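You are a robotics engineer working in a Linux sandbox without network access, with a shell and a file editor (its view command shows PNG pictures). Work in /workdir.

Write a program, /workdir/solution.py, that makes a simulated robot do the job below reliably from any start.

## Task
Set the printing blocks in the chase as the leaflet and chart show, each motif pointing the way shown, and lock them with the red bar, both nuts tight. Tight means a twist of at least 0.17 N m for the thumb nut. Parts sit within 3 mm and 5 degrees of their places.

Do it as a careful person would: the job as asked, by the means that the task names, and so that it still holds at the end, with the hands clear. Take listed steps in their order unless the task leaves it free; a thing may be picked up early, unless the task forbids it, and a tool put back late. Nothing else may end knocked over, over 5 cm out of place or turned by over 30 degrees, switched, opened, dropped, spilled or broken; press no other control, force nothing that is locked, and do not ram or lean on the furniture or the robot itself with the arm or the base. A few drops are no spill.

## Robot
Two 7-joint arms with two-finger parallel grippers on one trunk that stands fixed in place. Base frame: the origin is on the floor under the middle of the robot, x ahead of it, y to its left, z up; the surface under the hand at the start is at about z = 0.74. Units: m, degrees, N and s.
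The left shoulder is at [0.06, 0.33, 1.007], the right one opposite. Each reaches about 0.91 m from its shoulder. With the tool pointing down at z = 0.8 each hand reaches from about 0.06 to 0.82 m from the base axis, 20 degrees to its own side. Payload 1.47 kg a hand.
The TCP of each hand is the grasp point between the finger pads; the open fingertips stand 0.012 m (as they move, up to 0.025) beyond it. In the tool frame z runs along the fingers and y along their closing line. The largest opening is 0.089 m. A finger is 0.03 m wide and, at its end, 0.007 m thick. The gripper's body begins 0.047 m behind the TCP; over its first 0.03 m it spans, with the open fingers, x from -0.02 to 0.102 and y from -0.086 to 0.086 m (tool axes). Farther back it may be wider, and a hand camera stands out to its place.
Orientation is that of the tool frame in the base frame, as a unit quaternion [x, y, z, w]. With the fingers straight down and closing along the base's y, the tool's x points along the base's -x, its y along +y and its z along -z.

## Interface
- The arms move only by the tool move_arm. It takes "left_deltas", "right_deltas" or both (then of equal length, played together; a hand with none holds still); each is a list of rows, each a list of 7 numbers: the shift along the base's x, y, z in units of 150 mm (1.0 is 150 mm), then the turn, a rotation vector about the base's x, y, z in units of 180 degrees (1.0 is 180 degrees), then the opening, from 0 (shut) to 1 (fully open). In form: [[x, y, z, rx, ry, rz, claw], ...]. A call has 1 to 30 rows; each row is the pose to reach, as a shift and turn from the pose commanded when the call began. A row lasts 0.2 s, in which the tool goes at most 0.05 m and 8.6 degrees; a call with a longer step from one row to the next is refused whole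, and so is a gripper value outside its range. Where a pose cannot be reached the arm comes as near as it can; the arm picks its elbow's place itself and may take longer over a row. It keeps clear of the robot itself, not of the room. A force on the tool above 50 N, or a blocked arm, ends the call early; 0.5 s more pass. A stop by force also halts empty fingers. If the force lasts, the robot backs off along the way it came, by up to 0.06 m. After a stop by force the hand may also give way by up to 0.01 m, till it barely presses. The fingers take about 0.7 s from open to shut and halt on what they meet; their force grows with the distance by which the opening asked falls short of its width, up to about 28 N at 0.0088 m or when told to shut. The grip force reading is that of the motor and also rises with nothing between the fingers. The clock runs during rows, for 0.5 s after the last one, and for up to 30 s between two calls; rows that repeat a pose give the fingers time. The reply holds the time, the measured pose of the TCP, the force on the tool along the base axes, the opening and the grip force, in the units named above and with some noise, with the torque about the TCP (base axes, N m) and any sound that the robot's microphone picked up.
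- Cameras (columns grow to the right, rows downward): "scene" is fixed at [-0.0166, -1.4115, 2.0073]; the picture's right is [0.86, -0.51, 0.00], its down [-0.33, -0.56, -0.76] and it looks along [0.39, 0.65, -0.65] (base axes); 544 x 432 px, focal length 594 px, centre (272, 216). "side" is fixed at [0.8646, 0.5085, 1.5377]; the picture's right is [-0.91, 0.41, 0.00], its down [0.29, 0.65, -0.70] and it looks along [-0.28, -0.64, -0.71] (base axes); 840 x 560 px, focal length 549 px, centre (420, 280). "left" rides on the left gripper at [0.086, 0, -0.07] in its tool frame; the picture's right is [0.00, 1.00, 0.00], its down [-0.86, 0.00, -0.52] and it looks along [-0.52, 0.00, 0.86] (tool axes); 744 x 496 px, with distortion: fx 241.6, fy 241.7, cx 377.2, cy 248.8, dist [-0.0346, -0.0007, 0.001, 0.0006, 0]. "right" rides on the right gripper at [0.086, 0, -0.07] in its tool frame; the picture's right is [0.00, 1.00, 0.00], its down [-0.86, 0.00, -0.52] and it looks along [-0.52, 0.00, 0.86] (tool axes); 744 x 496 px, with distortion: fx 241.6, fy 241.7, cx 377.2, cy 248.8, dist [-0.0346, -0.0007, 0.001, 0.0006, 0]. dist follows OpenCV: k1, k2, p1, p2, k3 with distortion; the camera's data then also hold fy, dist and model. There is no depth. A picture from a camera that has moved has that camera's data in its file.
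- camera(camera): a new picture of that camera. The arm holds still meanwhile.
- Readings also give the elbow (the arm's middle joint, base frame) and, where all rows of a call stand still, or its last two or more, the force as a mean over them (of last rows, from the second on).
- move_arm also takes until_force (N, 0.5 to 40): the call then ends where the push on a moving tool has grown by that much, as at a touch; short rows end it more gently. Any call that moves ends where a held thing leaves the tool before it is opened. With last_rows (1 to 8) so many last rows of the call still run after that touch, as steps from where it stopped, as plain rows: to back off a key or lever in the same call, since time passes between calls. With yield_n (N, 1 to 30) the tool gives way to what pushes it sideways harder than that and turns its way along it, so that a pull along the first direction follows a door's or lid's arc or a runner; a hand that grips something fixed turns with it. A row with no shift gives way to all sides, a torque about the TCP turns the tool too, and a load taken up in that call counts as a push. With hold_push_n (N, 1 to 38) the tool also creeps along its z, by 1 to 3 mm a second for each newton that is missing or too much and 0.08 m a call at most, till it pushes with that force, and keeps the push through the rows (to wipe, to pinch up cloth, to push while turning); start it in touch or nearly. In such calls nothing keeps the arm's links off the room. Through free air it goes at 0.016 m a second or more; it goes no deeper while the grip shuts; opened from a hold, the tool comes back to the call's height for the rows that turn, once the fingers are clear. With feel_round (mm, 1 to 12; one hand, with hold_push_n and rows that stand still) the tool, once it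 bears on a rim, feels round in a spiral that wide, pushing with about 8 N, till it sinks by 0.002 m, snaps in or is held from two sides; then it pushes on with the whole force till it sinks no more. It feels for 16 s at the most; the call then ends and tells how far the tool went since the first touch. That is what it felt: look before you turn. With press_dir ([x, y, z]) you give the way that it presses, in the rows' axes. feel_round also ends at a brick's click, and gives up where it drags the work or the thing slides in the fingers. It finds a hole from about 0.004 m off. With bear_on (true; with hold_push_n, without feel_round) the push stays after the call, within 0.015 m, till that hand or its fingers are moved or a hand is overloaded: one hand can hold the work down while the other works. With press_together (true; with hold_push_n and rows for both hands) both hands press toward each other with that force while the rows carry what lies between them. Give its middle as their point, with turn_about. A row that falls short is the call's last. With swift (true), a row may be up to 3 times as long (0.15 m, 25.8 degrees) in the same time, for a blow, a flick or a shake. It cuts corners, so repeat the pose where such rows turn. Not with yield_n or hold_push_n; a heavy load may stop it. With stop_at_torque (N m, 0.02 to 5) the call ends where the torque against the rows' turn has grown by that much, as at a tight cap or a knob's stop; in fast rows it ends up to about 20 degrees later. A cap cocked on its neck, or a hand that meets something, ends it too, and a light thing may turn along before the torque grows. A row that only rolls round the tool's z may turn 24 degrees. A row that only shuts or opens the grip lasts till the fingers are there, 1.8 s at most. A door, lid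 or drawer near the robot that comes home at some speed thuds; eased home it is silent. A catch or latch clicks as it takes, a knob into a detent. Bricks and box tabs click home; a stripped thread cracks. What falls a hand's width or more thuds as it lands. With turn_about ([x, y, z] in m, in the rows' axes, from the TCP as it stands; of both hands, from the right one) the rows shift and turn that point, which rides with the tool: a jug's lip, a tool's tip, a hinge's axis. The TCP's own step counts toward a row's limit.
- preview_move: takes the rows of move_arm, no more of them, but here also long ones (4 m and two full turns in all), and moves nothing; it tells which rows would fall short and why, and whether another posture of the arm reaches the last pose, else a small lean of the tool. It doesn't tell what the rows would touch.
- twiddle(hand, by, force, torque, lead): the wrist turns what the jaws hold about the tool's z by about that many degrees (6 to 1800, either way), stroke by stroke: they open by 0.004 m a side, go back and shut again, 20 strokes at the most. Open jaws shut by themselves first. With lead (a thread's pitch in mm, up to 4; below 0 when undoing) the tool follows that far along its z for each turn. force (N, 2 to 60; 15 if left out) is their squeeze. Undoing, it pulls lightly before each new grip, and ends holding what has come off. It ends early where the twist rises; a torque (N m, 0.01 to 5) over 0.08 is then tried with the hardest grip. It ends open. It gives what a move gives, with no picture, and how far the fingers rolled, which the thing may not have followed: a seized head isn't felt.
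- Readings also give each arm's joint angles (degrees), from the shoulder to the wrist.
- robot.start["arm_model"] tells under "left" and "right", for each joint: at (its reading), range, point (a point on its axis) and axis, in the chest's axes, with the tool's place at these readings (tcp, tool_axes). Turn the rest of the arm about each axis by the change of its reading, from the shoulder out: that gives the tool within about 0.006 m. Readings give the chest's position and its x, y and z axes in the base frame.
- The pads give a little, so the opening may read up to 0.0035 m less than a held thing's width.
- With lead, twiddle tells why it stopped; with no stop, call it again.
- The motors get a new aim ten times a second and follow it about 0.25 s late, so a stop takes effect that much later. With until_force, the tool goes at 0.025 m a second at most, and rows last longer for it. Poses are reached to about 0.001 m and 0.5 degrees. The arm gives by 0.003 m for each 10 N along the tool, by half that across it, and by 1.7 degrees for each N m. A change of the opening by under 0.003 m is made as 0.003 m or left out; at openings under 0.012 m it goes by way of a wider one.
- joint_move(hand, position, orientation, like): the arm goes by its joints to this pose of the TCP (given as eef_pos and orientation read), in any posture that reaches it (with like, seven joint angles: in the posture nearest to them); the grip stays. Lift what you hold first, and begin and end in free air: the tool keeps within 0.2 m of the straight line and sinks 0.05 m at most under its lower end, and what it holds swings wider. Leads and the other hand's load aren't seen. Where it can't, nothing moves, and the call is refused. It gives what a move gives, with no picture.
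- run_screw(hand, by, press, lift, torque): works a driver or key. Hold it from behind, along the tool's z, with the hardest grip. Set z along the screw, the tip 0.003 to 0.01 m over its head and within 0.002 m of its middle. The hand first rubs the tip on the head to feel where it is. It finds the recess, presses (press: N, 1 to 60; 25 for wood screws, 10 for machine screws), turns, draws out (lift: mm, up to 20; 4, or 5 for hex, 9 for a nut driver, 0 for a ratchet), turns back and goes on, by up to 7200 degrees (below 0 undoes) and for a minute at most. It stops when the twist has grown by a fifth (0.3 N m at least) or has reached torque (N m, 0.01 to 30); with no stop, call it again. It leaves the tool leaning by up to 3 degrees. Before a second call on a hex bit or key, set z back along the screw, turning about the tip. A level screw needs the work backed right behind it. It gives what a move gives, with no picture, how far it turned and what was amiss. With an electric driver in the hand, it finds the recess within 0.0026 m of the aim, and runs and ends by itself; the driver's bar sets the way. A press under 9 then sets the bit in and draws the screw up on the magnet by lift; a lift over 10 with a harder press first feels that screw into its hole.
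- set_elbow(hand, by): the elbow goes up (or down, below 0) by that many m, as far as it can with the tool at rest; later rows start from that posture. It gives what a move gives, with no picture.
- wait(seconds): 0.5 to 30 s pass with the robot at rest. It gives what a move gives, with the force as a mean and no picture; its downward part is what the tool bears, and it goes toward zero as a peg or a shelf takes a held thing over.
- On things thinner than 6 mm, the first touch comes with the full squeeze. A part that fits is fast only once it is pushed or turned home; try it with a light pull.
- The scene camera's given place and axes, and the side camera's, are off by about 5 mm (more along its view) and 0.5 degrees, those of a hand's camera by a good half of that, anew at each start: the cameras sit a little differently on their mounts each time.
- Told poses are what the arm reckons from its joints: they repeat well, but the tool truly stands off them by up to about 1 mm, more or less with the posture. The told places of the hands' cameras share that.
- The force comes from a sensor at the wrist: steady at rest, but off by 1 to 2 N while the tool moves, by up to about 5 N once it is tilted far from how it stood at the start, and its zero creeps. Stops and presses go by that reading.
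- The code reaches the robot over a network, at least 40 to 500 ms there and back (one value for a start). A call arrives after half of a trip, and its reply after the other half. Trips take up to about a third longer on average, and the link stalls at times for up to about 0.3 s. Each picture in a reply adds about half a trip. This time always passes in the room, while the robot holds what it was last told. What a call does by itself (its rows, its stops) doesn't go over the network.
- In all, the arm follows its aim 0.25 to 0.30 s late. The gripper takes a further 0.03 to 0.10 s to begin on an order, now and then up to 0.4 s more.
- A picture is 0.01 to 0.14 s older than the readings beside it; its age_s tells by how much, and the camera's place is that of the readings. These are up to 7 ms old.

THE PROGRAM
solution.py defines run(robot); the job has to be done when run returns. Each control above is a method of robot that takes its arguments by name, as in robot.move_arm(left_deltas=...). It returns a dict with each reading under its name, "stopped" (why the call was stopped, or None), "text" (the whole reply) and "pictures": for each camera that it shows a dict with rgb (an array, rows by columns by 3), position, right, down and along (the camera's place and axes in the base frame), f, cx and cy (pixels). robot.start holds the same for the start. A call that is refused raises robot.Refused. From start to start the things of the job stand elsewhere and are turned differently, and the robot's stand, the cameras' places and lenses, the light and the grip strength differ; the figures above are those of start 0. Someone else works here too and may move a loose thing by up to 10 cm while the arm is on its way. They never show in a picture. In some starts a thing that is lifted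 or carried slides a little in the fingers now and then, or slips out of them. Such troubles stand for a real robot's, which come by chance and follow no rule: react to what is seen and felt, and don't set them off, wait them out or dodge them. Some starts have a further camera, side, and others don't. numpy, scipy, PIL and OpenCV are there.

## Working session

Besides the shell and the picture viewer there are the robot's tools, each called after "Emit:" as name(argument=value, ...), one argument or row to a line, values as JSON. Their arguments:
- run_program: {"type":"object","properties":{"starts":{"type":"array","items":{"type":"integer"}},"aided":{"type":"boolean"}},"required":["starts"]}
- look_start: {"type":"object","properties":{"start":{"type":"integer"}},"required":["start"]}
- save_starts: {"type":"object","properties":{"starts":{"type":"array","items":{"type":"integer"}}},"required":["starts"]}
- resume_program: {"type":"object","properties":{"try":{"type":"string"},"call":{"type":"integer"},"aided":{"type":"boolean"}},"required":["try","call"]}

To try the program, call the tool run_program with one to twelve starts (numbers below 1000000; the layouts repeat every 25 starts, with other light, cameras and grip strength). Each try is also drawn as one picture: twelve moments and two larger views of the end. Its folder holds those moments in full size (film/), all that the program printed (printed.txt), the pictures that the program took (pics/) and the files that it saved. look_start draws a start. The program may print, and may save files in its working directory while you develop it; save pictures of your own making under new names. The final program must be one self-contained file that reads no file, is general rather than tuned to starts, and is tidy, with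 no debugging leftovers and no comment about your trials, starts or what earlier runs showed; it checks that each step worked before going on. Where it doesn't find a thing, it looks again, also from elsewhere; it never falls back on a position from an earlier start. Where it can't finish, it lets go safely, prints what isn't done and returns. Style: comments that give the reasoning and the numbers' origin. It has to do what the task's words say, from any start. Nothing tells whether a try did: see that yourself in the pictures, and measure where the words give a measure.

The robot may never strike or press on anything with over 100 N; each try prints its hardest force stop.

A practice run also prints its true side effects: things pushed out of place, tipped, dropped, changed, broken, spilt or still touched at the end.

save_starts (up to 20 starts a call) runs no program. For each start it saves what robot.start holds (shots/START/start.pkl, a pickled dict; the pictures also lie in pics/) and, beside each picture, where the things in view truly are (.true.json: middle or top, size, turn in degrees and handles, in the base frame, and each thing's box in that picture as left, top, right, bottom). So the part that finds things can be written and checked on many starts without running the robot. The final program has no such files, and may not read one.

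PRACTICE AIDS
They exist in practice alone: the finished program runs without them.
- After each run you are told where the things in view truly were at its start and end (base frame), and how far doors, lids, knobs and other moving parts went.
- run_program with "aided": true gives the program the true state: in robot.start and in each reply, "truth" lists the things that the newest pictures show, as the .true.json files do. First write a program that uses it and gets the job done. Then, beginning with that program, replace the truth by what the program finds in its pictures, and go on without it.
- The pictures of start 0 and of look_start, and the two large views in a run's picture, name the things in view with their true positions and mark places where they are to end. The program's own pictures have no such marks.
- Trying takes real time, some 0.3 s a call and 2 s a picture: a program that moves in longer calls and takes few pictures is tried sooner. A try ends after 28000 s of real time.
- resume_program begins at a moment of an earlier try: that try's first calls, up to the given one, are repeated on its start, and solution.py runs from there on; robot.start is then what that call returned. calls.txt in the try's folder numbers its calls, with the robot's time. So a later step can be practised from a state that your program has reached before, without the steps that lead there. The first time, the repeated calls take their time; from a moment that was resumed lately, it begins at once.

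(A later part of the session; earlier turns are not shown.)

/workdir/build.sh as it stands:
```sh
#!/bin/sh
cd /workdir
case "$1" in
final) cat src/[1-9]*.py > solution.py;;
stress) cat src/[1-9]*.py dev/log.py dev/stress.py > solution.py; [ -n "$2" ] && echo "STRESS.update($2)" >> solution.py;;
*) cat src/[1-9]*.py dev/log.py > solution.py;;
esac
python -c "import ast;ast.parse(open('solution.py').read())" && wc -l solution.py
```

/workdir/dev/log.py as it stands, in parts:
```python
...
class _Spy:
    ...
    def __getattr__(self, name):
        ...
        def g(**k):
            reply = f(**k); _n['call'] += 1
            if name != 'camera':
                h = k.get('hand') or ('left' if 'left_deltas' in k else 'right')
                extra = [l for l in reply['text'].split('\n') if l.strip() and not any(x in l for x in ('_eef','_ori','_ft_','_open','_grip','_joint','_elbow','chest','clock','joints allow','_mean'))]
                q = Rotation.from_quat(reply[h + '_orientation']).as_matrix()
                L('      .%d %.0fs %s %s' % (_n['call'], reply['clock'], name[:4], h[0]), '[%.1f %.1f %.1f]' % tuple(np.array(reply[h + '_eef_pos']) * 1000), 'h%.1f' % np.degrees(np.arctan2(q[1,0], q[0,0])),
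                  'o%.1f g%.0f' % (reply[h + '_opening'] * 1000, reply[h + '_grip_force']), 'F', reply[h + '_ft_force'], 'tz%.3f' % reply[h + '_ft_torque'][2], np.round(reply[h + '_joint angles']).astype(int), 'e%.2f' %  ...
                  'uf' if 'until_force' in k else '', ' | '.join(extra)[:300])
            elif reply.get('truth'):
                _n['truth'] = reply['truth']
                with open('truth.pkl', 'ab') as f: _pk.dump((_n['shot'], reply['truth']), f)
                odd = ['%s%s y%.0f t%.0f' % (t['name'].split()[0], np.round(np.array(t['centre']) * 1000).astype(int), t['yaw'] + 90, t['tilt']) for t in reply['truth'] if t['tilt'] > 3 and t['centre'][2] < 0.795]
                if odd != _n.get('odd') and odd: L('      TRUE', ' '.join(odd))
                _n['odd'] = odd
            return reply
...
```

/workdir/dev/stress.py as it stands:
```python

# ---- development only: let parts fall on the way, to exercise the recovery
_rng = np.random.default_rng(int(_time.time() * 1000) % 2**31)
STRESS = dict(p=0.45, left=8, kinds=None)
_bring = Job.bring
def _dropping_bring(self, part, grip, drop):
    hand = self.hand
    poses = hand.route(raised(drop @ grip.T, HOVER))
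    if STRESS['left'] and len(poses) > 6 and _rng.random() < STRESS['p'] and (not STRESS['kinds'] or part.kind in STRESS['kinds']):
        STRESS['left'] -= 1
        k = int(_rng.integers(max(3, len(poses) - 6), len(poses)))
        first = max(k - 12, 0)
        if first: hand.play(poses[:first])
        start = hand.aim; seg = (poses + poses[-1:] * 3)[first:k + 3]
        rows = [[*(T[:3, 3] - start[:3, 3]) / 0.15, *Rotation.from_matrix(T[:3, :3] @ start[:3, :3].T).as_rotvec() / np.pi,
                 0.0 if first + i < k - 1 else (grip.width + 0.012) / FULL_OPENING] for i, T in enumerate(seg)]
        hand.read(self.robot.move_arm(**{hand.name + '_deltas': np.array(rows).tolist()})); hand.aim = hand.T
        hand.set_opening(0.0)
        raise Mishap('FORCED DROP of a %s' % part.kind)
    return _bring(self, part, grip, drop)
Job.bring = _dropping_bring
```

```bash
cd /workdir && cat src/5_job.py; cat dev/events.sh dev/brief.sh; ls; ls dev
```

```text
# ---------------------------------------------------------------------------------------------
# The job
# ---------------------------------------------------------------------------------------------
SURVEYS = (((0.37, 0.42), (0.62, 0.4), (0.62, 0.1), (0.37, 0.1)),
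           ((0.3, 0.58), (0.52, 0.56), (0.7, 0.26), (0.48, 0.25), (0.54, 0.0), (0.3, 0.22)))
TIGHT = 0.19                # N m: the 0.17 asked for, and twice the noise of the reading
FIRM = 0.3                  # N m: more than this isn't needed


class Job:
    def __init__(self, robot):
        self.robot = robot
        self.hands = [Hand(robot, name) for name in ("left", "right")]
        self.hand = self.hands[0]       # the one at work; the other is parked
        self.table = None
        self.picked_at = None           # where the tool took the part that it holds
        self.faults = []

    def use(self, hand):
        for other in self.hands:
            if other is not hand:
                other.park()
        self.hand = hand

    # Finding things ---------------------------------------------------------------------------

    def overview(self, spots):
        """Pictures by both hands from 0.3 m up, the cameras looking nearly straight down."""
        views = []
        for hand in sorted(self.hands, key=lambda hand: hand.parked):
            self.use(hand)
            hand.asked = FULL_OPENING
            own = []
            for x, y in spots:
                hand.swing(tool_pose((x, y * hand.side, TABLE + 0.2), 0, 25))
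                own.append(hand.look())
            if not hand.calibrated:
                mount, score = calibrate(own)
                if score < 0.7:
                    raise Mishap(f"the {hand.name} camera could not be calibrated")
                hand.mount, hand.calibrated = mount, True
                for view in own:
                    view.set_mount(mount)
            views += own
        return views

    def hover(self, centre, x=-0.05, y=0.0):
        """Bring the camera of the nearer hand 0.21 m over a spot; x and y put its fingers beside it."""
        self.use(min(self.hands, key=lambda hand: abs(hand.bearing(centre)) + 5 * hand.parked))
        self.hand.asked = FULL_OPENING
        position = (max(centre[0, 3] + x, 0.3), centre[1, 3] + y, TABLE + 0.11)
        self.hand.swing(self.hand.drawn_in(tool_pose(position, 0, 25), 0.68))

    def look_round(self, centre):
        """Four close pictures, of which at least two show each point within 0.12 m of the centre."""
        views = []
        for x, y in ((-0.11, 0.07), (-0.02, 0.07), (-0.02, -0.07), (-0.11, -0.07)):
            self.hover(centre, x, y)
            views.append(self.hand.look())
        return views

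    def find_chase(self, views):
        for guess in matches(views, Thing("chase", pose(0.65, 0, TABLE)), 0.4, turn=30)[:3]:
            chase = fit(views, guess, (), leeway((5, 5, 0), (0, 0, 3)), (6, 4, 2.5, 1.5, 1.5))
            if chase.score > 0.3:
                return Table(self.hands, chase, find_boards(views, chase.T[0, 3] + 0.05))
        return None

    def survey(self):
        """Find all the parts that aren't placed. While any is missing, look from more places."""
        views, close = [], []
        suspect = self.hand.T if self.table else None       # a part may have fallen near the hand
        for spots in SURVEYS:
            views += self.overview(spots)
            self.table = table = self.table or self.find_chase(views)
            if not table:
                continue
            table.find_loose(views)
            table.mark_area()
            middle = table.chase.T @ pose(STUD_X / 2)
            for k, centre in enumerate([middle] + [suspect] * (suspect is not None)):
                if table.missing():
                    if k == len(close):
                        close.append(self.look_round(centre))
                    table.find_strays(close[k], centre)
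            if not table.missing():
                return
        if not self.table:
            raise Mishap("the chase isn't to be seen")

    def see_chase(self, view, held=()):
        """The chase as this picture has it, which takes out what the arm is off by here."""
        chase = fit([view], self.table.chase, [*self.table.placed.values(), *held],
                    leeway((1, 1, 0.7), (0.1, 0.1, 0.2)), (6, 4, 2.5, 1.5, 1.5))
        return chase if chase.score > 0.3 else self.table.chase

    def offset(self, part, place):
        """Look at a part that was put in. Returns how far it is from its place (x, y in mm)."""
        view = self.hand.look()
        chase = self.see_chase(view, [part])
        correction = chase.T @ inv(self.table.chase.T)
        seen = fit([view], Thing(part.kind, correction @ part.T), [chase, *self.table.placed.values()],
                   leeway((2, 2, 0.2), (0, 0, 1)), (6, 4, 2.5, 1.5, 1.5))
        if seen.score < 0.35:
            raise Mishap(f"{place.name} isn't where it was let go")
        part.T = inv(correction) @ seen.T
        return (inv(chase.T) @ seen.T - place.T)[:2, 3] / MM

    # Handling ---------------------------------------------------------------------------------

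    def pick(self, part, grip):
        """Look at the part from close by and grip it. False if it isn't as it was planned for."""
        hand = self.hand
        hand.asked = grip.width + 2 * FINGER_GAP
        hand.swing(part.T @ pose(z=HOVER) @ grip.T)
        before = part.T
        self.table.find_again(part, hand.look())
        if apart(before, part.T) > 6 * MM or self.table.grip_cost(hand, grip, part.T, part) == np.inf:
            return False
        if hand.descend(part.T @ grip.T, up=part.T[:3, 2]) > 4.5 * MM:
            raise Mishap(f"the fingers met something beside the {part.kind}")
        hand.set_opening(0.0)
        self.check_grip(grip)
        self.picked_at = hand.aim
        return True

    def check_grip(self, grip):
        if abs(self.hand.opening - grip.width) > 3.5 * MM:
            raise Mishap("the part isn't in the fingers as it should be")

    def bring(self, part, grip, drop):
        """Carry the part over `drop`. Returns a picture from there and the part as it is held."""
        hand = self.hand
        hand.travel(raised(drop @ grip.T, HOVER))
        self.check_grip(grip)
        view = hand.look()
        return view, fit_held(view, Thing(part.kind, hand.T @ inv(grip.T)))

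    def let_go(self):
        self.picked_at = None
        self.hand.set_opening(self.hand.opening + 2 * FINGER_GAP)
        self.hand.lift()

    def set_down(self, part, grip, spot):
        view, held = self.bring(part, grip, spot)
        if self.hand.descend(spot @ inv(held.T) @ view.tool, beyond=4 * MM) > 8 * MM:
            raise Mishap("something lies where the part was to be set down")
        self.let_go()
        part.T = spot

    def put_in(self, part, grip, drop, place):
        """Put the held part in at its place, by way of `drop`."""
        hand, table = self.hand, self.table
        inside = inv(table.chase.T) @ raised(drop, NUT_TRAVEL * (place.kind == "nut"))
        # A part that misses stands on a rim, 8 mm or more too high. It gets a second look, and
        # is then tried beside: the chamfers take up 1.2 mm, so steps of 1.8 mm miss nothing.
        for back, aside in ((0, 0), (0, 0), (2, 1.8), (2, -1.8)):
            view, held = self.bring(part, grip, drop)
            chase = self.see_chase(view, [held])
            in_hand = inv(view.tool) @ held.T
            seat = chase.T @ pose(-back * MM * (place.kind in LANE_PARTS), aside * MM) @ inside @ inv(in_hand)
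            high = hand.descend(seat, beyond=3 * MM) > 4.5 * MM
            if place.kind == "nut" or place.kind == "bar" and high:
                hand.play([hand.aim] * 3, feel_round=4, hold_push_n=6, press_dir=[0, 0, -1])
                high = hand.T[2, 3] - seat[2, 3] > 3.5 * MM
            if not high:
                break
        else:
            raise Mishap(f"{place.name} doesn't go in")
        short = place.T[0, 3] - (inv(chase.T) @ seat @ in_hand)[0, 3]
        if place.kind in LANE_PARTS and short < 10 * MM:
            hand.lift(1.5 * MM)
            hand.push((short + 2 * MM) * chase.T[:3, 0])
            inside = shifted(inside, (min((inv(chase.T) @ hand.T @ in_hand - inside)[0, 3], short), 0, 0))
        part.T = table.chase.T @ inside
        self.let_go()

    def push_home(self, part, place):
        """Push a part up its lane with the shut fingers, 3 mm over the floor."""
        table = self.table
        ahead = table.chase.T[:3, 0]
        home = table.chase.T @ pose(*place.T[:3, 3])
        behind = part.shape.boxes[0, 1, 0] + 15 * MM            # half the part and half a finger
        way = apart(part.T, home) + 9 * MM                      # from 7 mm behind it to 2 mm beyond
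        ways = []
        for hand, aside, lean in itertools.product(self.hands, (0, -6, 6, -9, 9), (0, 5, 10, 15, 20)):
            tips = (2 * MM - behind - way, aside * MM, (3 + 15 * np.sin(np.radians(lean))) * MM)
            start = home @ tool_pose(tips, 0, lean) @ pose(z=-tip_reach(0))
            cost = table.pose_cost(hand, start, 0, part) + hand.strain(shifted(start, way * ahead))
            ways.append((cost + abs(aside) + lean / 10 + 2 * hand.parked, hand, start))
        cost, hand, start = min(ways, key=lambda way: way[0])
        if cost == np.inf:
            raise Mishap("there is no room to push it home")
        self.use(hand)
        hand.asked = 0.0
        hand.swing(raised(start, HOVER))
        if hand.descend(start) > 4.5 * MM:
            raise Mishap("the fingers met something behind it")
        hand.push(way * ahead)
        hand.move(shifted(hand.aim, -5 * MM * ahead))
        hand.lift(HOVER + 10 * MM)
        part.T = shifted(part.T, (home - part.T)[:3, 3] @ ahead * ahead)

    def tighten(self, nut, place):
        """Run the nut down its stud, nip it up and check the twist."""
        hand = self.hand
        stud = self.see_chase(hand.look(), [nut]).T @ place.T
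        # The fingertips stay 3 mm over the bar, so that only the nut resists them.
        start = tool_pose(raised(stud, 3 * MM + tip_reach(25 * MM))[:3, 3], hand.bearing(stud) + STROKE / 2)
        hand.asked = 25 * MM + 2 * FINGER_GAP
        hand.swing(raised(start, HOVER))
        if hand.descend(start) > 4.5 * MM:
            raise Mishap(f"the fingers met something beside {place.name}")
        # Six turns take 14 strokes. At about 0.2 N m the pads begin to ride over the knurls,
        # and each further stroke adds a little.
        any(hand.stroke(start, TIGHT) for _ in range(20))
        for _ in range(3):
            hand.stroke(start, FIRM)
        if not any(hand.stroke(start, TIGHT) for _ in range(5)):
            self.faults.append(f"{place.name} may not be tight")
        hand.lift()
        nut.T = self.table.chase.T @ place.T

    # The order of work ------------------------------------------------------------------------

    def settle(self, part, place):
        """Bring home a part that is in its lane or on its stud, and check it."""
        if place.kind == "nut":
            self.tighten(part, place)
        for _ in range(3):
            x, y = self.offset(part, place)
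            if abs(y) > 2.5 or x > 3.5:
                break
            if x > -2:
                self.table.loose.remove(part)
                self.table.placed[place.name] = part
                return
            if place.kind in LANE_PARTS:
                self.push_home(part, place)
        raise Mishap(f"{place.name} doesn't sit in its place")

    def work_on(self, place):
        """One move toward filling the place; it may only clear the way or bring a part nearer."""
        part = self.table.seated(place)
        if part and not self.table.strays(place):
            self.hover(part.T)
            return self.settle(part, place)
        move, direct = self.table.next_move(place)
        self.use(move.hand)
        if not self.pick(move.part, move.grip):
            return
        if direct:
            self.put_in(move.part, move.grip, move.drop, place)
            self.settle(move.part, place)
        else:
            self.set_down(move.part, move.grip, move.drop)

    def get_clear(self):
        """Put back what is still in the fingers, open them and lift the hand."""
        hand = self.hand
        if self.picked_at is not None and hand.opening > 5 * MM:
            hand.play(hand.route(raised(self.picked_at, HOVER)))
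            hand.descend(raised(hand.aim, self.picked_at[2, 3] - hand.aim[2, 3]), beyond=3 * MM)
        self.let_go()

    def fill(self, place):
        """Work on a place till it is filled; after a mishap, see first how things lie now."""
        upset = self.table is None
        for _ in range(10):
            try:
                if upset:
                    self.get_clear()
                    self.survey()
                    upset = False
                self.work_on(place)
                if place.name in self.table.placed:
                    return True
            except (Mishap, self.robot.Refused) as mishap:
                print(f"{place.name}: {mishap}")
                upset = True
        return False

    def do(self):
        left = list(itertools.dropwhile(self.fill, leaflet()))
        self.get_clear()
        self.hand.park()
        print("Not done:" if left or self.faults else "Done.", "; ".join(self.faults + [place.name for place in left]))


def run(robot):
    Job(robot).do()
#!/bin/sh
# events.sh NNN : notable events of a batch
for r in /workdir/runs/$1_start*; do
echo "== $(basename $r) grip $(grep -o ' g[0-9]* ' $r/log.txt | tr -d ' g' | sort -n | tail -1) picks $(grep -c '^  pick' $r/log.txt) strokes $(grep '= stroke' $r/log.txt | awk '{printf "%s", ($4=="True")?($3=="0.3"?"F":"T"):($3=="0.3"?"f":".")}')"
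grep "PRINT\|SLID\|Traceback\|Error\|left the tool\|find_strays\|sound\|TRUE" $r/log.txt | grep -v "PRINT.*left the tool" | sed 's/F \[.*e1\.[0-9]*//; s/; the commanded.*//; s/^ *//' | cut -c1-${2:-150}
done
#!/bin/sh
# brief.sh run [from-pattern] : log without calls
grep -v "^      \.\|\[shot" /workdir/runs/$1/log.txt | cut -c1-${2:-170}
backup
build.sh
dev
pics
runs
shots
solution.py
src
start0
survey.py
brief.sh
cam.py
common.py
events.sh
exphead.py
geo.pkl
geo.py
geo2.py
geo3.pkl
geo3.py
layouts.pkl
log.py
motif.py
stress.py
t1.py
t10.py
t11.py
t12.py
t13.py
t14.py
t15.py
t16.py
t17.py
t2.py
t3.py
t4.py
t5.py
t6.py
t7.py
t8.py
t9.py
```

```bash
cd /workdir && sed -i "s/with open('truth.pkl', 'ab') as f: _pk.dump((_n\['shot'\], reply\['truth'\]), f)/with open('truth.pkl', 'ab') as fh: _pk.dump((_n['shot'], reply['truth']), fh)/" dev/log.py && grep -n "truth.pkl" dev/log.py && cp -r src backup/src_004 && ./build.sh stress "p=0.4,left=7" && python -c "import solution" && rm -f log.txt
```

```text
35:                with open('truth.pkl', 'ab') as fh: _pk.dump((_n['shot'], reply['truth']), fh)
1464 solution.py
```

Emit:
run_program(
  starts=[30],
  aided=true,
)

```text
start 30: the program ran to its end; ended at 2204 s after 1290 calls; force stops 0; side effects: none; picture: runs/018_start30/film.png
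truly, at the start (base frame, m): flower block middle [0.615, 0.255, 0.752], turned 27.0 degrees; leaf block middle [0.421, 0.428, 0.752], turned -9.0 degrees; tulip block middle [0.667, -0.224, 0.752], turned 103.0 degrees; half spacer middle [0.807, 0.211, 0.748], turned 77.0 degrees; tulip block middle [0.57, 0.166, 0.752], turned 131.0 degrees; flower block middle [0.81, -0.395, 0.752], turned 112.0 degrees; leaf block middle [0.677, 0.171, 0.752], turned -164.0 degrees; flower block middle [0.556, -0.487, 0.752], turned 96.0 degrees; leaf block middle [0.806, -0.299, 0.752], turned 76.0 degrees; tulip block middle [0.74, 0.311, 0.752], turned 134.0 degrees; half spacer middle [0.618, -0.376, 0.748], turned 102.0 degrees; tulip block middle [0.582, -0.304, 0.752], turned -35.0 degrees; flower block middle [0.33, -0.248, 0.752], turned 78.0 degrees; leaf block middle [0.717, 0.434, 0.752], turned 160.0 degrees; locking bar middle [0.781, 0.016, 0.751], turned -80.0 degrees; thumb nut middle [0.747, 0.183, 0.746], turned 101.0 degrees
truly, at the end (base frame, m): flower block middle [0.68, 0.093, 0.76], turned 0.0 degrees; leaf block middle [0.639, 0.093, 0.76], turned -90.0 degrees; tulip block middle [0.667, -0.224, 0.752], turned 103.0 degrees; half spacer middle [0.69, -0.093, 0.756], turned 90.0 degrees; tulip block middle [0.572, 0.097, 0.768], turned 66.0 degrees; flower block middle [0.81, -0.395, 0.752], turned 112.0 degrees; leaf block middle [0.677, 0.171, 0.752], turned -164.0 degrees; flower block middle [0.556, -0.487, 0.752], turned 96.0 degrees; leaf block middle [0.806, -0.299, 0.752], turned 76.0 degrees; tulip block middle [0.573, 0.163, 0.76], turned 62.0 degrees; half spacer middle [0.69, 0.032, 0.756], turned -90.0 degrees; tulip block middle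 [0.532, 0.025, 0.76], turned -86.0 degrees; flower block middle [0.33, -0.248, 0.752], turned 78.0 degrees; leaf block middle [0.717, 0.434, 0.752], turned 160.0 degrees; locking bar middle [0.781, 0.016, 0.751], turned -80.0 degrees; thumb nut middle [0.747, 0.183, 0.746], turned 101.0 degrees
the spacer of column 4: the spacer isn't where it was
the spacer of column 4: the spacer isn't where it was
the spacer of column 4: the spacer isn't where it was
the spacer of column 4: the spacer isn't where it was
the spacer of column 4: the spacer isn't where it was
the spacer of column 4: the spacer isn't where it was
the spacer of column 4: the spacer isn't where it was
the tulip of column 1: FORCED DROP of a tulip
the tulip of column 1: FORCED DROP of a tulip
the tulip of column 1: the tulip of column 1 doesn't go in
the tulip of column 1: FORCED DROP of a tulip
the tulip of column 1: FORCED DROP of a tulip
the tulip of column 1: the tulip of column 1 doesn't go in
the tulip of column 1: the tulip of column 1 doesn't go in
the tulip of column 1: the tulip of column 1 doesn't go in
the tulip of column 1: the tulip of column 1 doesn't go in
the tulip of column 1: the tulip of column 1 doesn't go in
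Not done: the tulip of column 1; the tulip of column 2; the flower of column 2; the leaf of column 2; the flower of column 3; the leaf of column 3; the tulip of column 3; the tulip of column 4; the flower of column 4; the leaf of column 4; the bar; the left nut; the right nut
```

```bash
cd /workdir && dev/brief.sh 018_start30 200 | head -150
```

```text
  get_clear
  survey
  overview 
   calibrate [ 0.5  1.9 -0.8] 1.00
   calibrate [ 2.8 -0.1 -0.4] 1.00
      fit chase [0, 1, 2, 3, 4, 5, 6, 7] pre 0.77 score 0.63 (700.1 0.8 740.0 y-0.0 t0.0) d [2.1 0.8 0. ] [ 0.  0. -0.]
   = find_loose {} sp(618,-375,739 t0)0.58 sp(807,211,739 t0)0.65 fl(615,255,740 t0)0.75 le(421,428,741 t0)0.76 tu(570,167,740 t0)0.77 tu(582,-303,740 t0)0.77 fl(556,-486,740 t0)0.79 le(676,171,740 t0
  work_on the spacer of column 2
   = next_move direct True cost 3.4 right spacer(617.5 -375.2 738.8 y12.2 t0.0) lean 0 width 20 drop (645.1 31.8 748.0 y180.0 t0.0) 0.2s
  pick spacer(617.5 -375.2 738.8 y12.2 t0.0) 
      fit spacer [8] pre 0.71 score 0.94 (618.3 -375.0 739.0 y12.3 t0.0) d [ 0.8 -0.   0.2] [0.  0.  0.1]
   = descend 0.2 0.0s
  put_in spacer(618.3 -375.0 739.0 y12.3 t0.0)   the spacer of column 2
      held spacer [9] 0.87 a-0.8 z-0.8 c-0.6 
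      fit chase [9] pre 0.63 score 0.89 (699.3 0.5 739.5 y0.0 t0.1) d [-0.8 -0.2 -0.5] [-0.  0.  0.]
   = descend -0.5 0.0s
  settle spacer(645.1 31.8 748.0 y180.0 t0.0) the spacer of column 2
  offset spacer(645.1 31.8 748.0 y180.0 t0.0) the spacer of column 2
      fit chase [10] pre 0.63 score 0.90 (699.5 0.4 739.4 y0.0 t0.1) d [-0.6 -0.4 -0.6] [-0.1  0.   0. ]
      fit spacer [10] pre 1.00 score 0.89 (644.9 32.1 747.4 y-180.0 t0.1) d [-0.5 -0.7 -0. ] [ 0.  0. -0.]
   = offset [-44.5   0.7] 0.1s
  push_home spacer(645.6 32.5 748.0 y180.0 t0.0) the spacer of column 2
   = descend -1.3 0.0s
  offset spacer(690.1 32.5 748.0 y180.0 t0.0) the spacer of column 2
      fit chase [11] pre 0.63 score 0.88 (699.7 0.9 739.5 y0.1 t0.1) d [-0.3  0.2 -0.5] [-0.   0.1  0.1]
      fit spacer [11] pre 1.00 score 0.93 (690.1 32.2 747.6 y-179.9 t0.1) d [-0.4  0.5  0. ] [-0.  0. -0.]
   = offset [0.4 0.3] 0.1s
  work_on the spacer of column 4
   = next_move direct False cost 4.1 left spacer(807.1 211.3 738.6 y-13.4 t0.0) lean 16 width 40 drop (425.0 150.0 740.0 y-30.0 t0.0) 0.4s
  pick spacer(807.1 211.3 738.6 y-13.4 t0.0) 
PRINT the spacer of column 4: the spacer isn't where it was
  get_clear
  survey
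  overview 
   = find_loose {} sp(807,211,739 t0)0.65 tu(582,-303,740 t0)0.75 fl(810,-394,740 t0)0.77 fl(615,255,740 t0)0.78 tu(570,167,740 t0)0.78 tu(667,-223,740 t0)0.79 fl(556,-486,740 t0)0.81 le(421,428,741 t
  work_on the spacer of column 4
   = next_move direct False cost 4.1 left spacer(807.1 211.3 738.6 y-13.6 t0.0) lean 16 width 40 drop (425.0 150.0 740.0 y-30.0 t0.0) 0.4s
  pick spacer(807.1 211.3 738.6 y-13.6 t0.0) 
      fit spacer [21] pre 0.51 score 0.63 (807.4 211.0 738.7 y-13.3 t0.0) d [ 0.4 -0.2  0.1] [0.  0.  0.3]
      fit spacer [21] pre 0.42 score 0.65 (807.4 211.0 738.7 y-13.3 t0.0) d [-1.1 -0.2  0.1] [0.  0.  0.3]
PRINT the spacer of column 4: the spacer isn't where it was
  get_clear
  survey
  overview 
   = find_loose {} sp(807,211,738 t0)0.63 tu(582,-303,740 t0)0.75 fl(809,-394,740 t0)0.76 fl(556,-486,740 t0)0.78 tu(667,-223,740 t0)0.78 tu(570,167,740 t0)0.79 fl(615,255,740 t0)0.80 le(421,428,741 t
  work_on the spacer of column 4
   = next_move direct False cost 4.1 left spacer(807.2 211.0 738.3 y-13.4 t0.0) lean 16 width 40 drop (425.0 150.0 740.0 y-30.0 t0.0) 0.4s
  pick spacer(807.2 211.0 738.3 y-13.4 t0.0) 
PRINT the spacer of column 4: the spacer isn't where it was
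  get_clear
  survey
  overview 
   = find_loose {} sp(807,211,739 t0)0.65 fl(809,-394,740 t0)0.77 tu(570,167,740 t0)0.77 fl(615,255,740 t0)0.77 tu(582,-303,740 t0)0.78 fl(556,-486,740 t0)0.78 le(421,428,741 t0)0.79 tu(667,-223,740 t
  work_on the spacer of column 4
   = next_move direct False cost 4.1 left spacer(807.0 211.3 738.6 y-13.8 t0.0) lean 16 width 40 drop (425.0 150.0 740.0 y-30.0 t0.0) 0.4s
  pick spacer(807.0 211.3 738.6 y-13.8 t0.0) 
      fit spacer [39] pre 0.49 score 0.69 (807.7 211.2 738.8 y-12.6 t0.0) d [-0.9  0.1  0.1] [0.  0.  1.2]
      fit spacer [39] pre 0.46 score 0.67 (807.6 211.2 738.8 y-12.8 t0.0) d [0.6 0.1 0.1] [0.  0.  1.1]
PRINT the spacer of column 4: the spacer isn't where it was
  get_clear
  survey
  overview 
   = find_loose {} sp(807,211,739 t0)0.65 fl(615,255,740 t0)0.75 tu(570,167,740 t0)0.78 tu(582,-303,740 t0)0.78 le(677,171,740 t0)0.79 fl(810,-394,740 t0)0.81 fl(556,-486,740 t0)0.81 tu(739,311,740 t0
  work_on the spacer of column 4
   = next_move direct False cost 4.1 left spacer(807.0 211.1 738.6 y-13.4 t0.0) lean 16 width 40 drop (425.0 150.0 740.0 y-30.0 t0.0) 0.4s
  pick spacer(807.0 211.1 738.6 y-13.4 t0.0) 
PRINT the spacer of column 4: the spacer isn't where it was
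  get_clear
  survey
  overview 
   = find_loose {} sp(807,211,739 t0)0.64 tu(582,-303,740 t0)0.74 tu(570,167,740 t0)0.76 fl(615,255,740 t0)0.76 tu(667,-223,740 t0)0.77 le(677,171,740 t0)0.79 fl(810,-394,740 t0)0.79 le(421,428,741 t0
  work_on the spacer of column 4
   = next_move direct False cost 4.1 left spacer(807.1 211.3 738.6 y-13.1 t0.0) lean 16 width 40 drop (425.0 150.0 740.0 y-30.0 t0.0) 0.4s
  pick spacer(807.1 211.3 738.6 y-13.1 t0.0) 
      fit spacer [57] pre 0.49 score 0.63 (807.3 211.2 738.7 y-13.2 t0.0) d [ 0.2 -0.   0.1] [ 0.   0.  -0.1]
      fit spacer [57] pre 0.49 score 0.63 (807.3 211.2 738.7 y-13.2 t0.0) d [ 0.2 -0.   0.1] [ 0.   0.  -0.1]
PRINT the spacer of column 4: the spacer isn't where it was
  get_clear
  survey
  overview 
   = find_loose {} sp(807,211,739 t0)0.66 tu(582,-303,740 t0)0.75 tu(570,167,740 t0)0.78 tu(667,-223,740 t0)0.78 fl(556,-486,740 t0)0.79 fl(810,-394,740 t0)0.80 fl(615,255,740 t0)0.81 le(421,428,741 t
  work_on the spacer of column 4
   = next_move direct False cost 4.1 left spacer(807.0 211.2 738.7 y-13.3 t0.0) lean 16 width 40 drop (425.0 150.0 740.0 y-30.0 t0.0) 0.4s
  pick spacer(807.0 211.2 738.7 y-13.3 t0.0) 
      fit spacer [66] pre 0.46 score 0.82 (807.7 211.0 738.9 y-13.0 t0.0) d [-0.8  0.   0.2] [0.  0.  0.3]
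      fit spacer [66] pre 0.42 score 0.82 (807.6 211.0 738.9 y-13.1 t0.0) d [0.7 0.  0.2] [0.  0.  0.2]
PRINT the spacer of column 4: the spacer isn't where it was
  get_clear
  survey
  overview 
   = find_loose {} sp(807,211,739 t0)0.64 tu(582,-303,740 t0)0.76 tu(570,167,740 t0)0.77 fl(615,255,740 t0)0.79 tu(667,-223,740 t0)0.79 fl(810,-394,740 t0)0.80 fl(556,-486,740 t0)0.80 le(421,428,741 t
  work_on the spacer of column 4
   = next_move direct False cost 4.1 left spacer(807.2 211.1 738.5 y-13.2 t0.0) lean 16 width 40 drop (425.0 150.0 740.0 y-30.0 t0.0) 0.3s
  pick spacer(807.2 211.1 738.5 y-13.2 t0.0) 
      fit spacer [75] pre 0.53 score 0.80 (807.6 211.1 738.8 y-13.1 t0.0) d [0.4 0.1 0.3] [0.  0.  0.2]
   = descend -0.2 0.0s
  set_down spacer(807.6 211.1 738.8 y-13.1 t0.0)  
      held spacer [76] 0.76 a0.9 z-0.9 c0.1 
   = descend -2.1 0.0s
  work_on the spacer of column 4
   = next_move direct True cost 2.1 right spacer(425.0 150.0 740.0 y-30.0 t0.0) lean 0 width 20 drop (673.1 -92.2 748.0 y-0.0 t0.0) 0.2s
  pick spacer(425.0 150.0 740.0 y-30.0 t0.0) 
      fit spacer [77] pre 0.63 score 0.90 (425.3 149.6 739.8 y-30.0 t0.0) d [ 0.5 -0.2 -0.2] [0. 0. 0.]
   = descend 0.3 0.0s
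  put_in spacer(425.3 149.6 739.8 y-30.0 t0.0)   the spacer of column 4
      held spacer [78] 0.90 a-0.2 z-0.7 c-0.4 
      fit chase [78] pre 0.63 score 0.86 (699.4 0.2 739.3 y0.0 t0.1) d [-0.6 -0.6 -0.7] [-0.   0.1  0. ]
   = descend 0.5 0.0s
  settle spacer(673.1 -92.2 748.0 y-0.0 t0.0) the spacer of column 4
  offset spacer(673.1 -92.2 748.0 y-0.0 t0.0) the spacer of column 4
      fit chase [79] pre 0.63 score 0.87 (699.6 0.1 739.3 y0.0 t0.1) d [-0.5 -0.6 -0.7] [-0.1  0.1  0. ]
      fit spacer [79] pre 1.00 score 0.85 (672.9 -92.8 747.4 y0.0 t0.1) d [0.4 0.  0. ] [ 0. -0.  0.]
   = offset [-16.6   0. ] 0.0s
  push_home spacer(673.4 -92.2 748.0 y-0.0 t0.0) the spacer of column 4
   = descend -0.6 0.0s
  offset spacer(690.1 -92.2 748.0 y-0.0 t0.0) the spacer of column 4
      fit chase [80] pre 0.63 score 0.87 (700.6 1.1 739.5 y0.0 t0.2) d [ 0.5  0.4 -0.5] [0.  0.2 0.1]
      fit spacer [80] pre 1.00 score 0.99 (690.0 -91.9 747.6 y0.1 t0.2) d [-0.8 -0.1  0. ] [-0.  0.  0.]
   = offset [-0.8 -0. ] 0.0s
  work_on the flower of column 1
   = next_move direct True cost 0.1 left flower(614.8 255.2 739.7 y27.1 t0.0) lean 0 width 40 drop (674.1 93.8 748.0 y-0.0 t0.0) 0.9s
  pick flower(614.8 255.2 739.7 y27.1 t0.0) 
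      fit flower [81] pre 0.81 score 0.94 (614.8 254.7 739.5 y27.0 t0.0) d [-0.2 -0.4 -0.2] [ 0.   0.  -0.1]
   = descend -0.0 0.0s
  put_in flower(614.8 254.7 739.5 y27.0 t0.0)   the flower of column 1
      held flower [82] 0.86 a-0.3 z-0.5 c-0.3 
      fit chase [82] pre 0.63 score 0.90 (700.6 0.8 739.3 y-0.1 t0.2) d [ 0.5  0.  -0.7] [ 0.1  0.2 -0.1]
   = descend 0.6 0.0s
  settle flower(678.7 93.8 748.0 y-0.0 t0.0) the flower of column 1
  offset flower(678.7 93.8 748.0 y-0.0 t0.0) the flower of column 1
      fit chase [83] pre 0.63 score 0.90 (700.2 0.7 739.7 y-0.0 t0.2) d [ 0.1 -0.1 -0.3] [0.1 0.1 0. ]
      fit flower [83] pre 1.00 score 0.72 (679.7 94.2 748.0 y0.0 t0.2) d [ 0.8  0.5 -0. ] [ 0. -0.  0.]
   = offset [-0.5  0.5] 0.0s
  work_on the leaf of column 1
   = next_move direct True cost -0.5 left leaf(420.8 428.3 740.9 y81.2 t0.0) lean 0 width 40 drop (634.1 93.8 748.0 y-0.0 t0.0) 0.3s
  pick leaf(420.8 428.3 740.9 y81.2 t0.0) 
      fit leaf [84] pre 0.93 score 0.98 (421.0 427.7 740.3 y80.8 t0.0) d [-0.5 -0.2 -0.6] [ 0.   0.  -0.4]
   = descend -0.5 0.0s
  put_in leaf(421.0 427.7 740.3 y80.8 t0.0)   the leaf of column 1
      held leaf [85] 0.92 a0.5 z-0.8 c0.0 
      fit chase [85] pre 0.63 score 0.85 (699.5 0.3 739.3 y-0.1 t0.2) d [-0.5 -0.5 -0.7] [ 0.1  0.1 -0.1]
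   = descend 0.3 0.0s
  settle leaf(639.4 93.8 748.0 y-0.0 t0.0) the leaf of column 1
  offset leaf(639.4 93.8 748.0 y-0.0 t0.0) the leaf of column 1
      fit chase [86] pre 0.63 score 0.84 (699.6 0.4 739.1 y-0.1 t0.2) d [-0.5 -0.4 -0.9] [ 0.1  0.1 -0.1]
      fit leaf [86] pre 1.00 score 0.93 (639.5 92.6 747.4 y0.1 t0.2) d [ 0.4 -0.8  0. ] [0.  0.  0.2]
   = offset [-0.2 -0.8] 0.0s
  work_on the tulip of column 1
   = next_move direct True cost 0.6 left tulip(569.8 166.9 739.8 y-138.8 t0.0) lean 0 width 40 drop (594.1 93.8 748.0 y-0.0 t0.0) 0.4s
  pick tulip(569.8 166.9 739.8 y-138.8 t0.0) 
```

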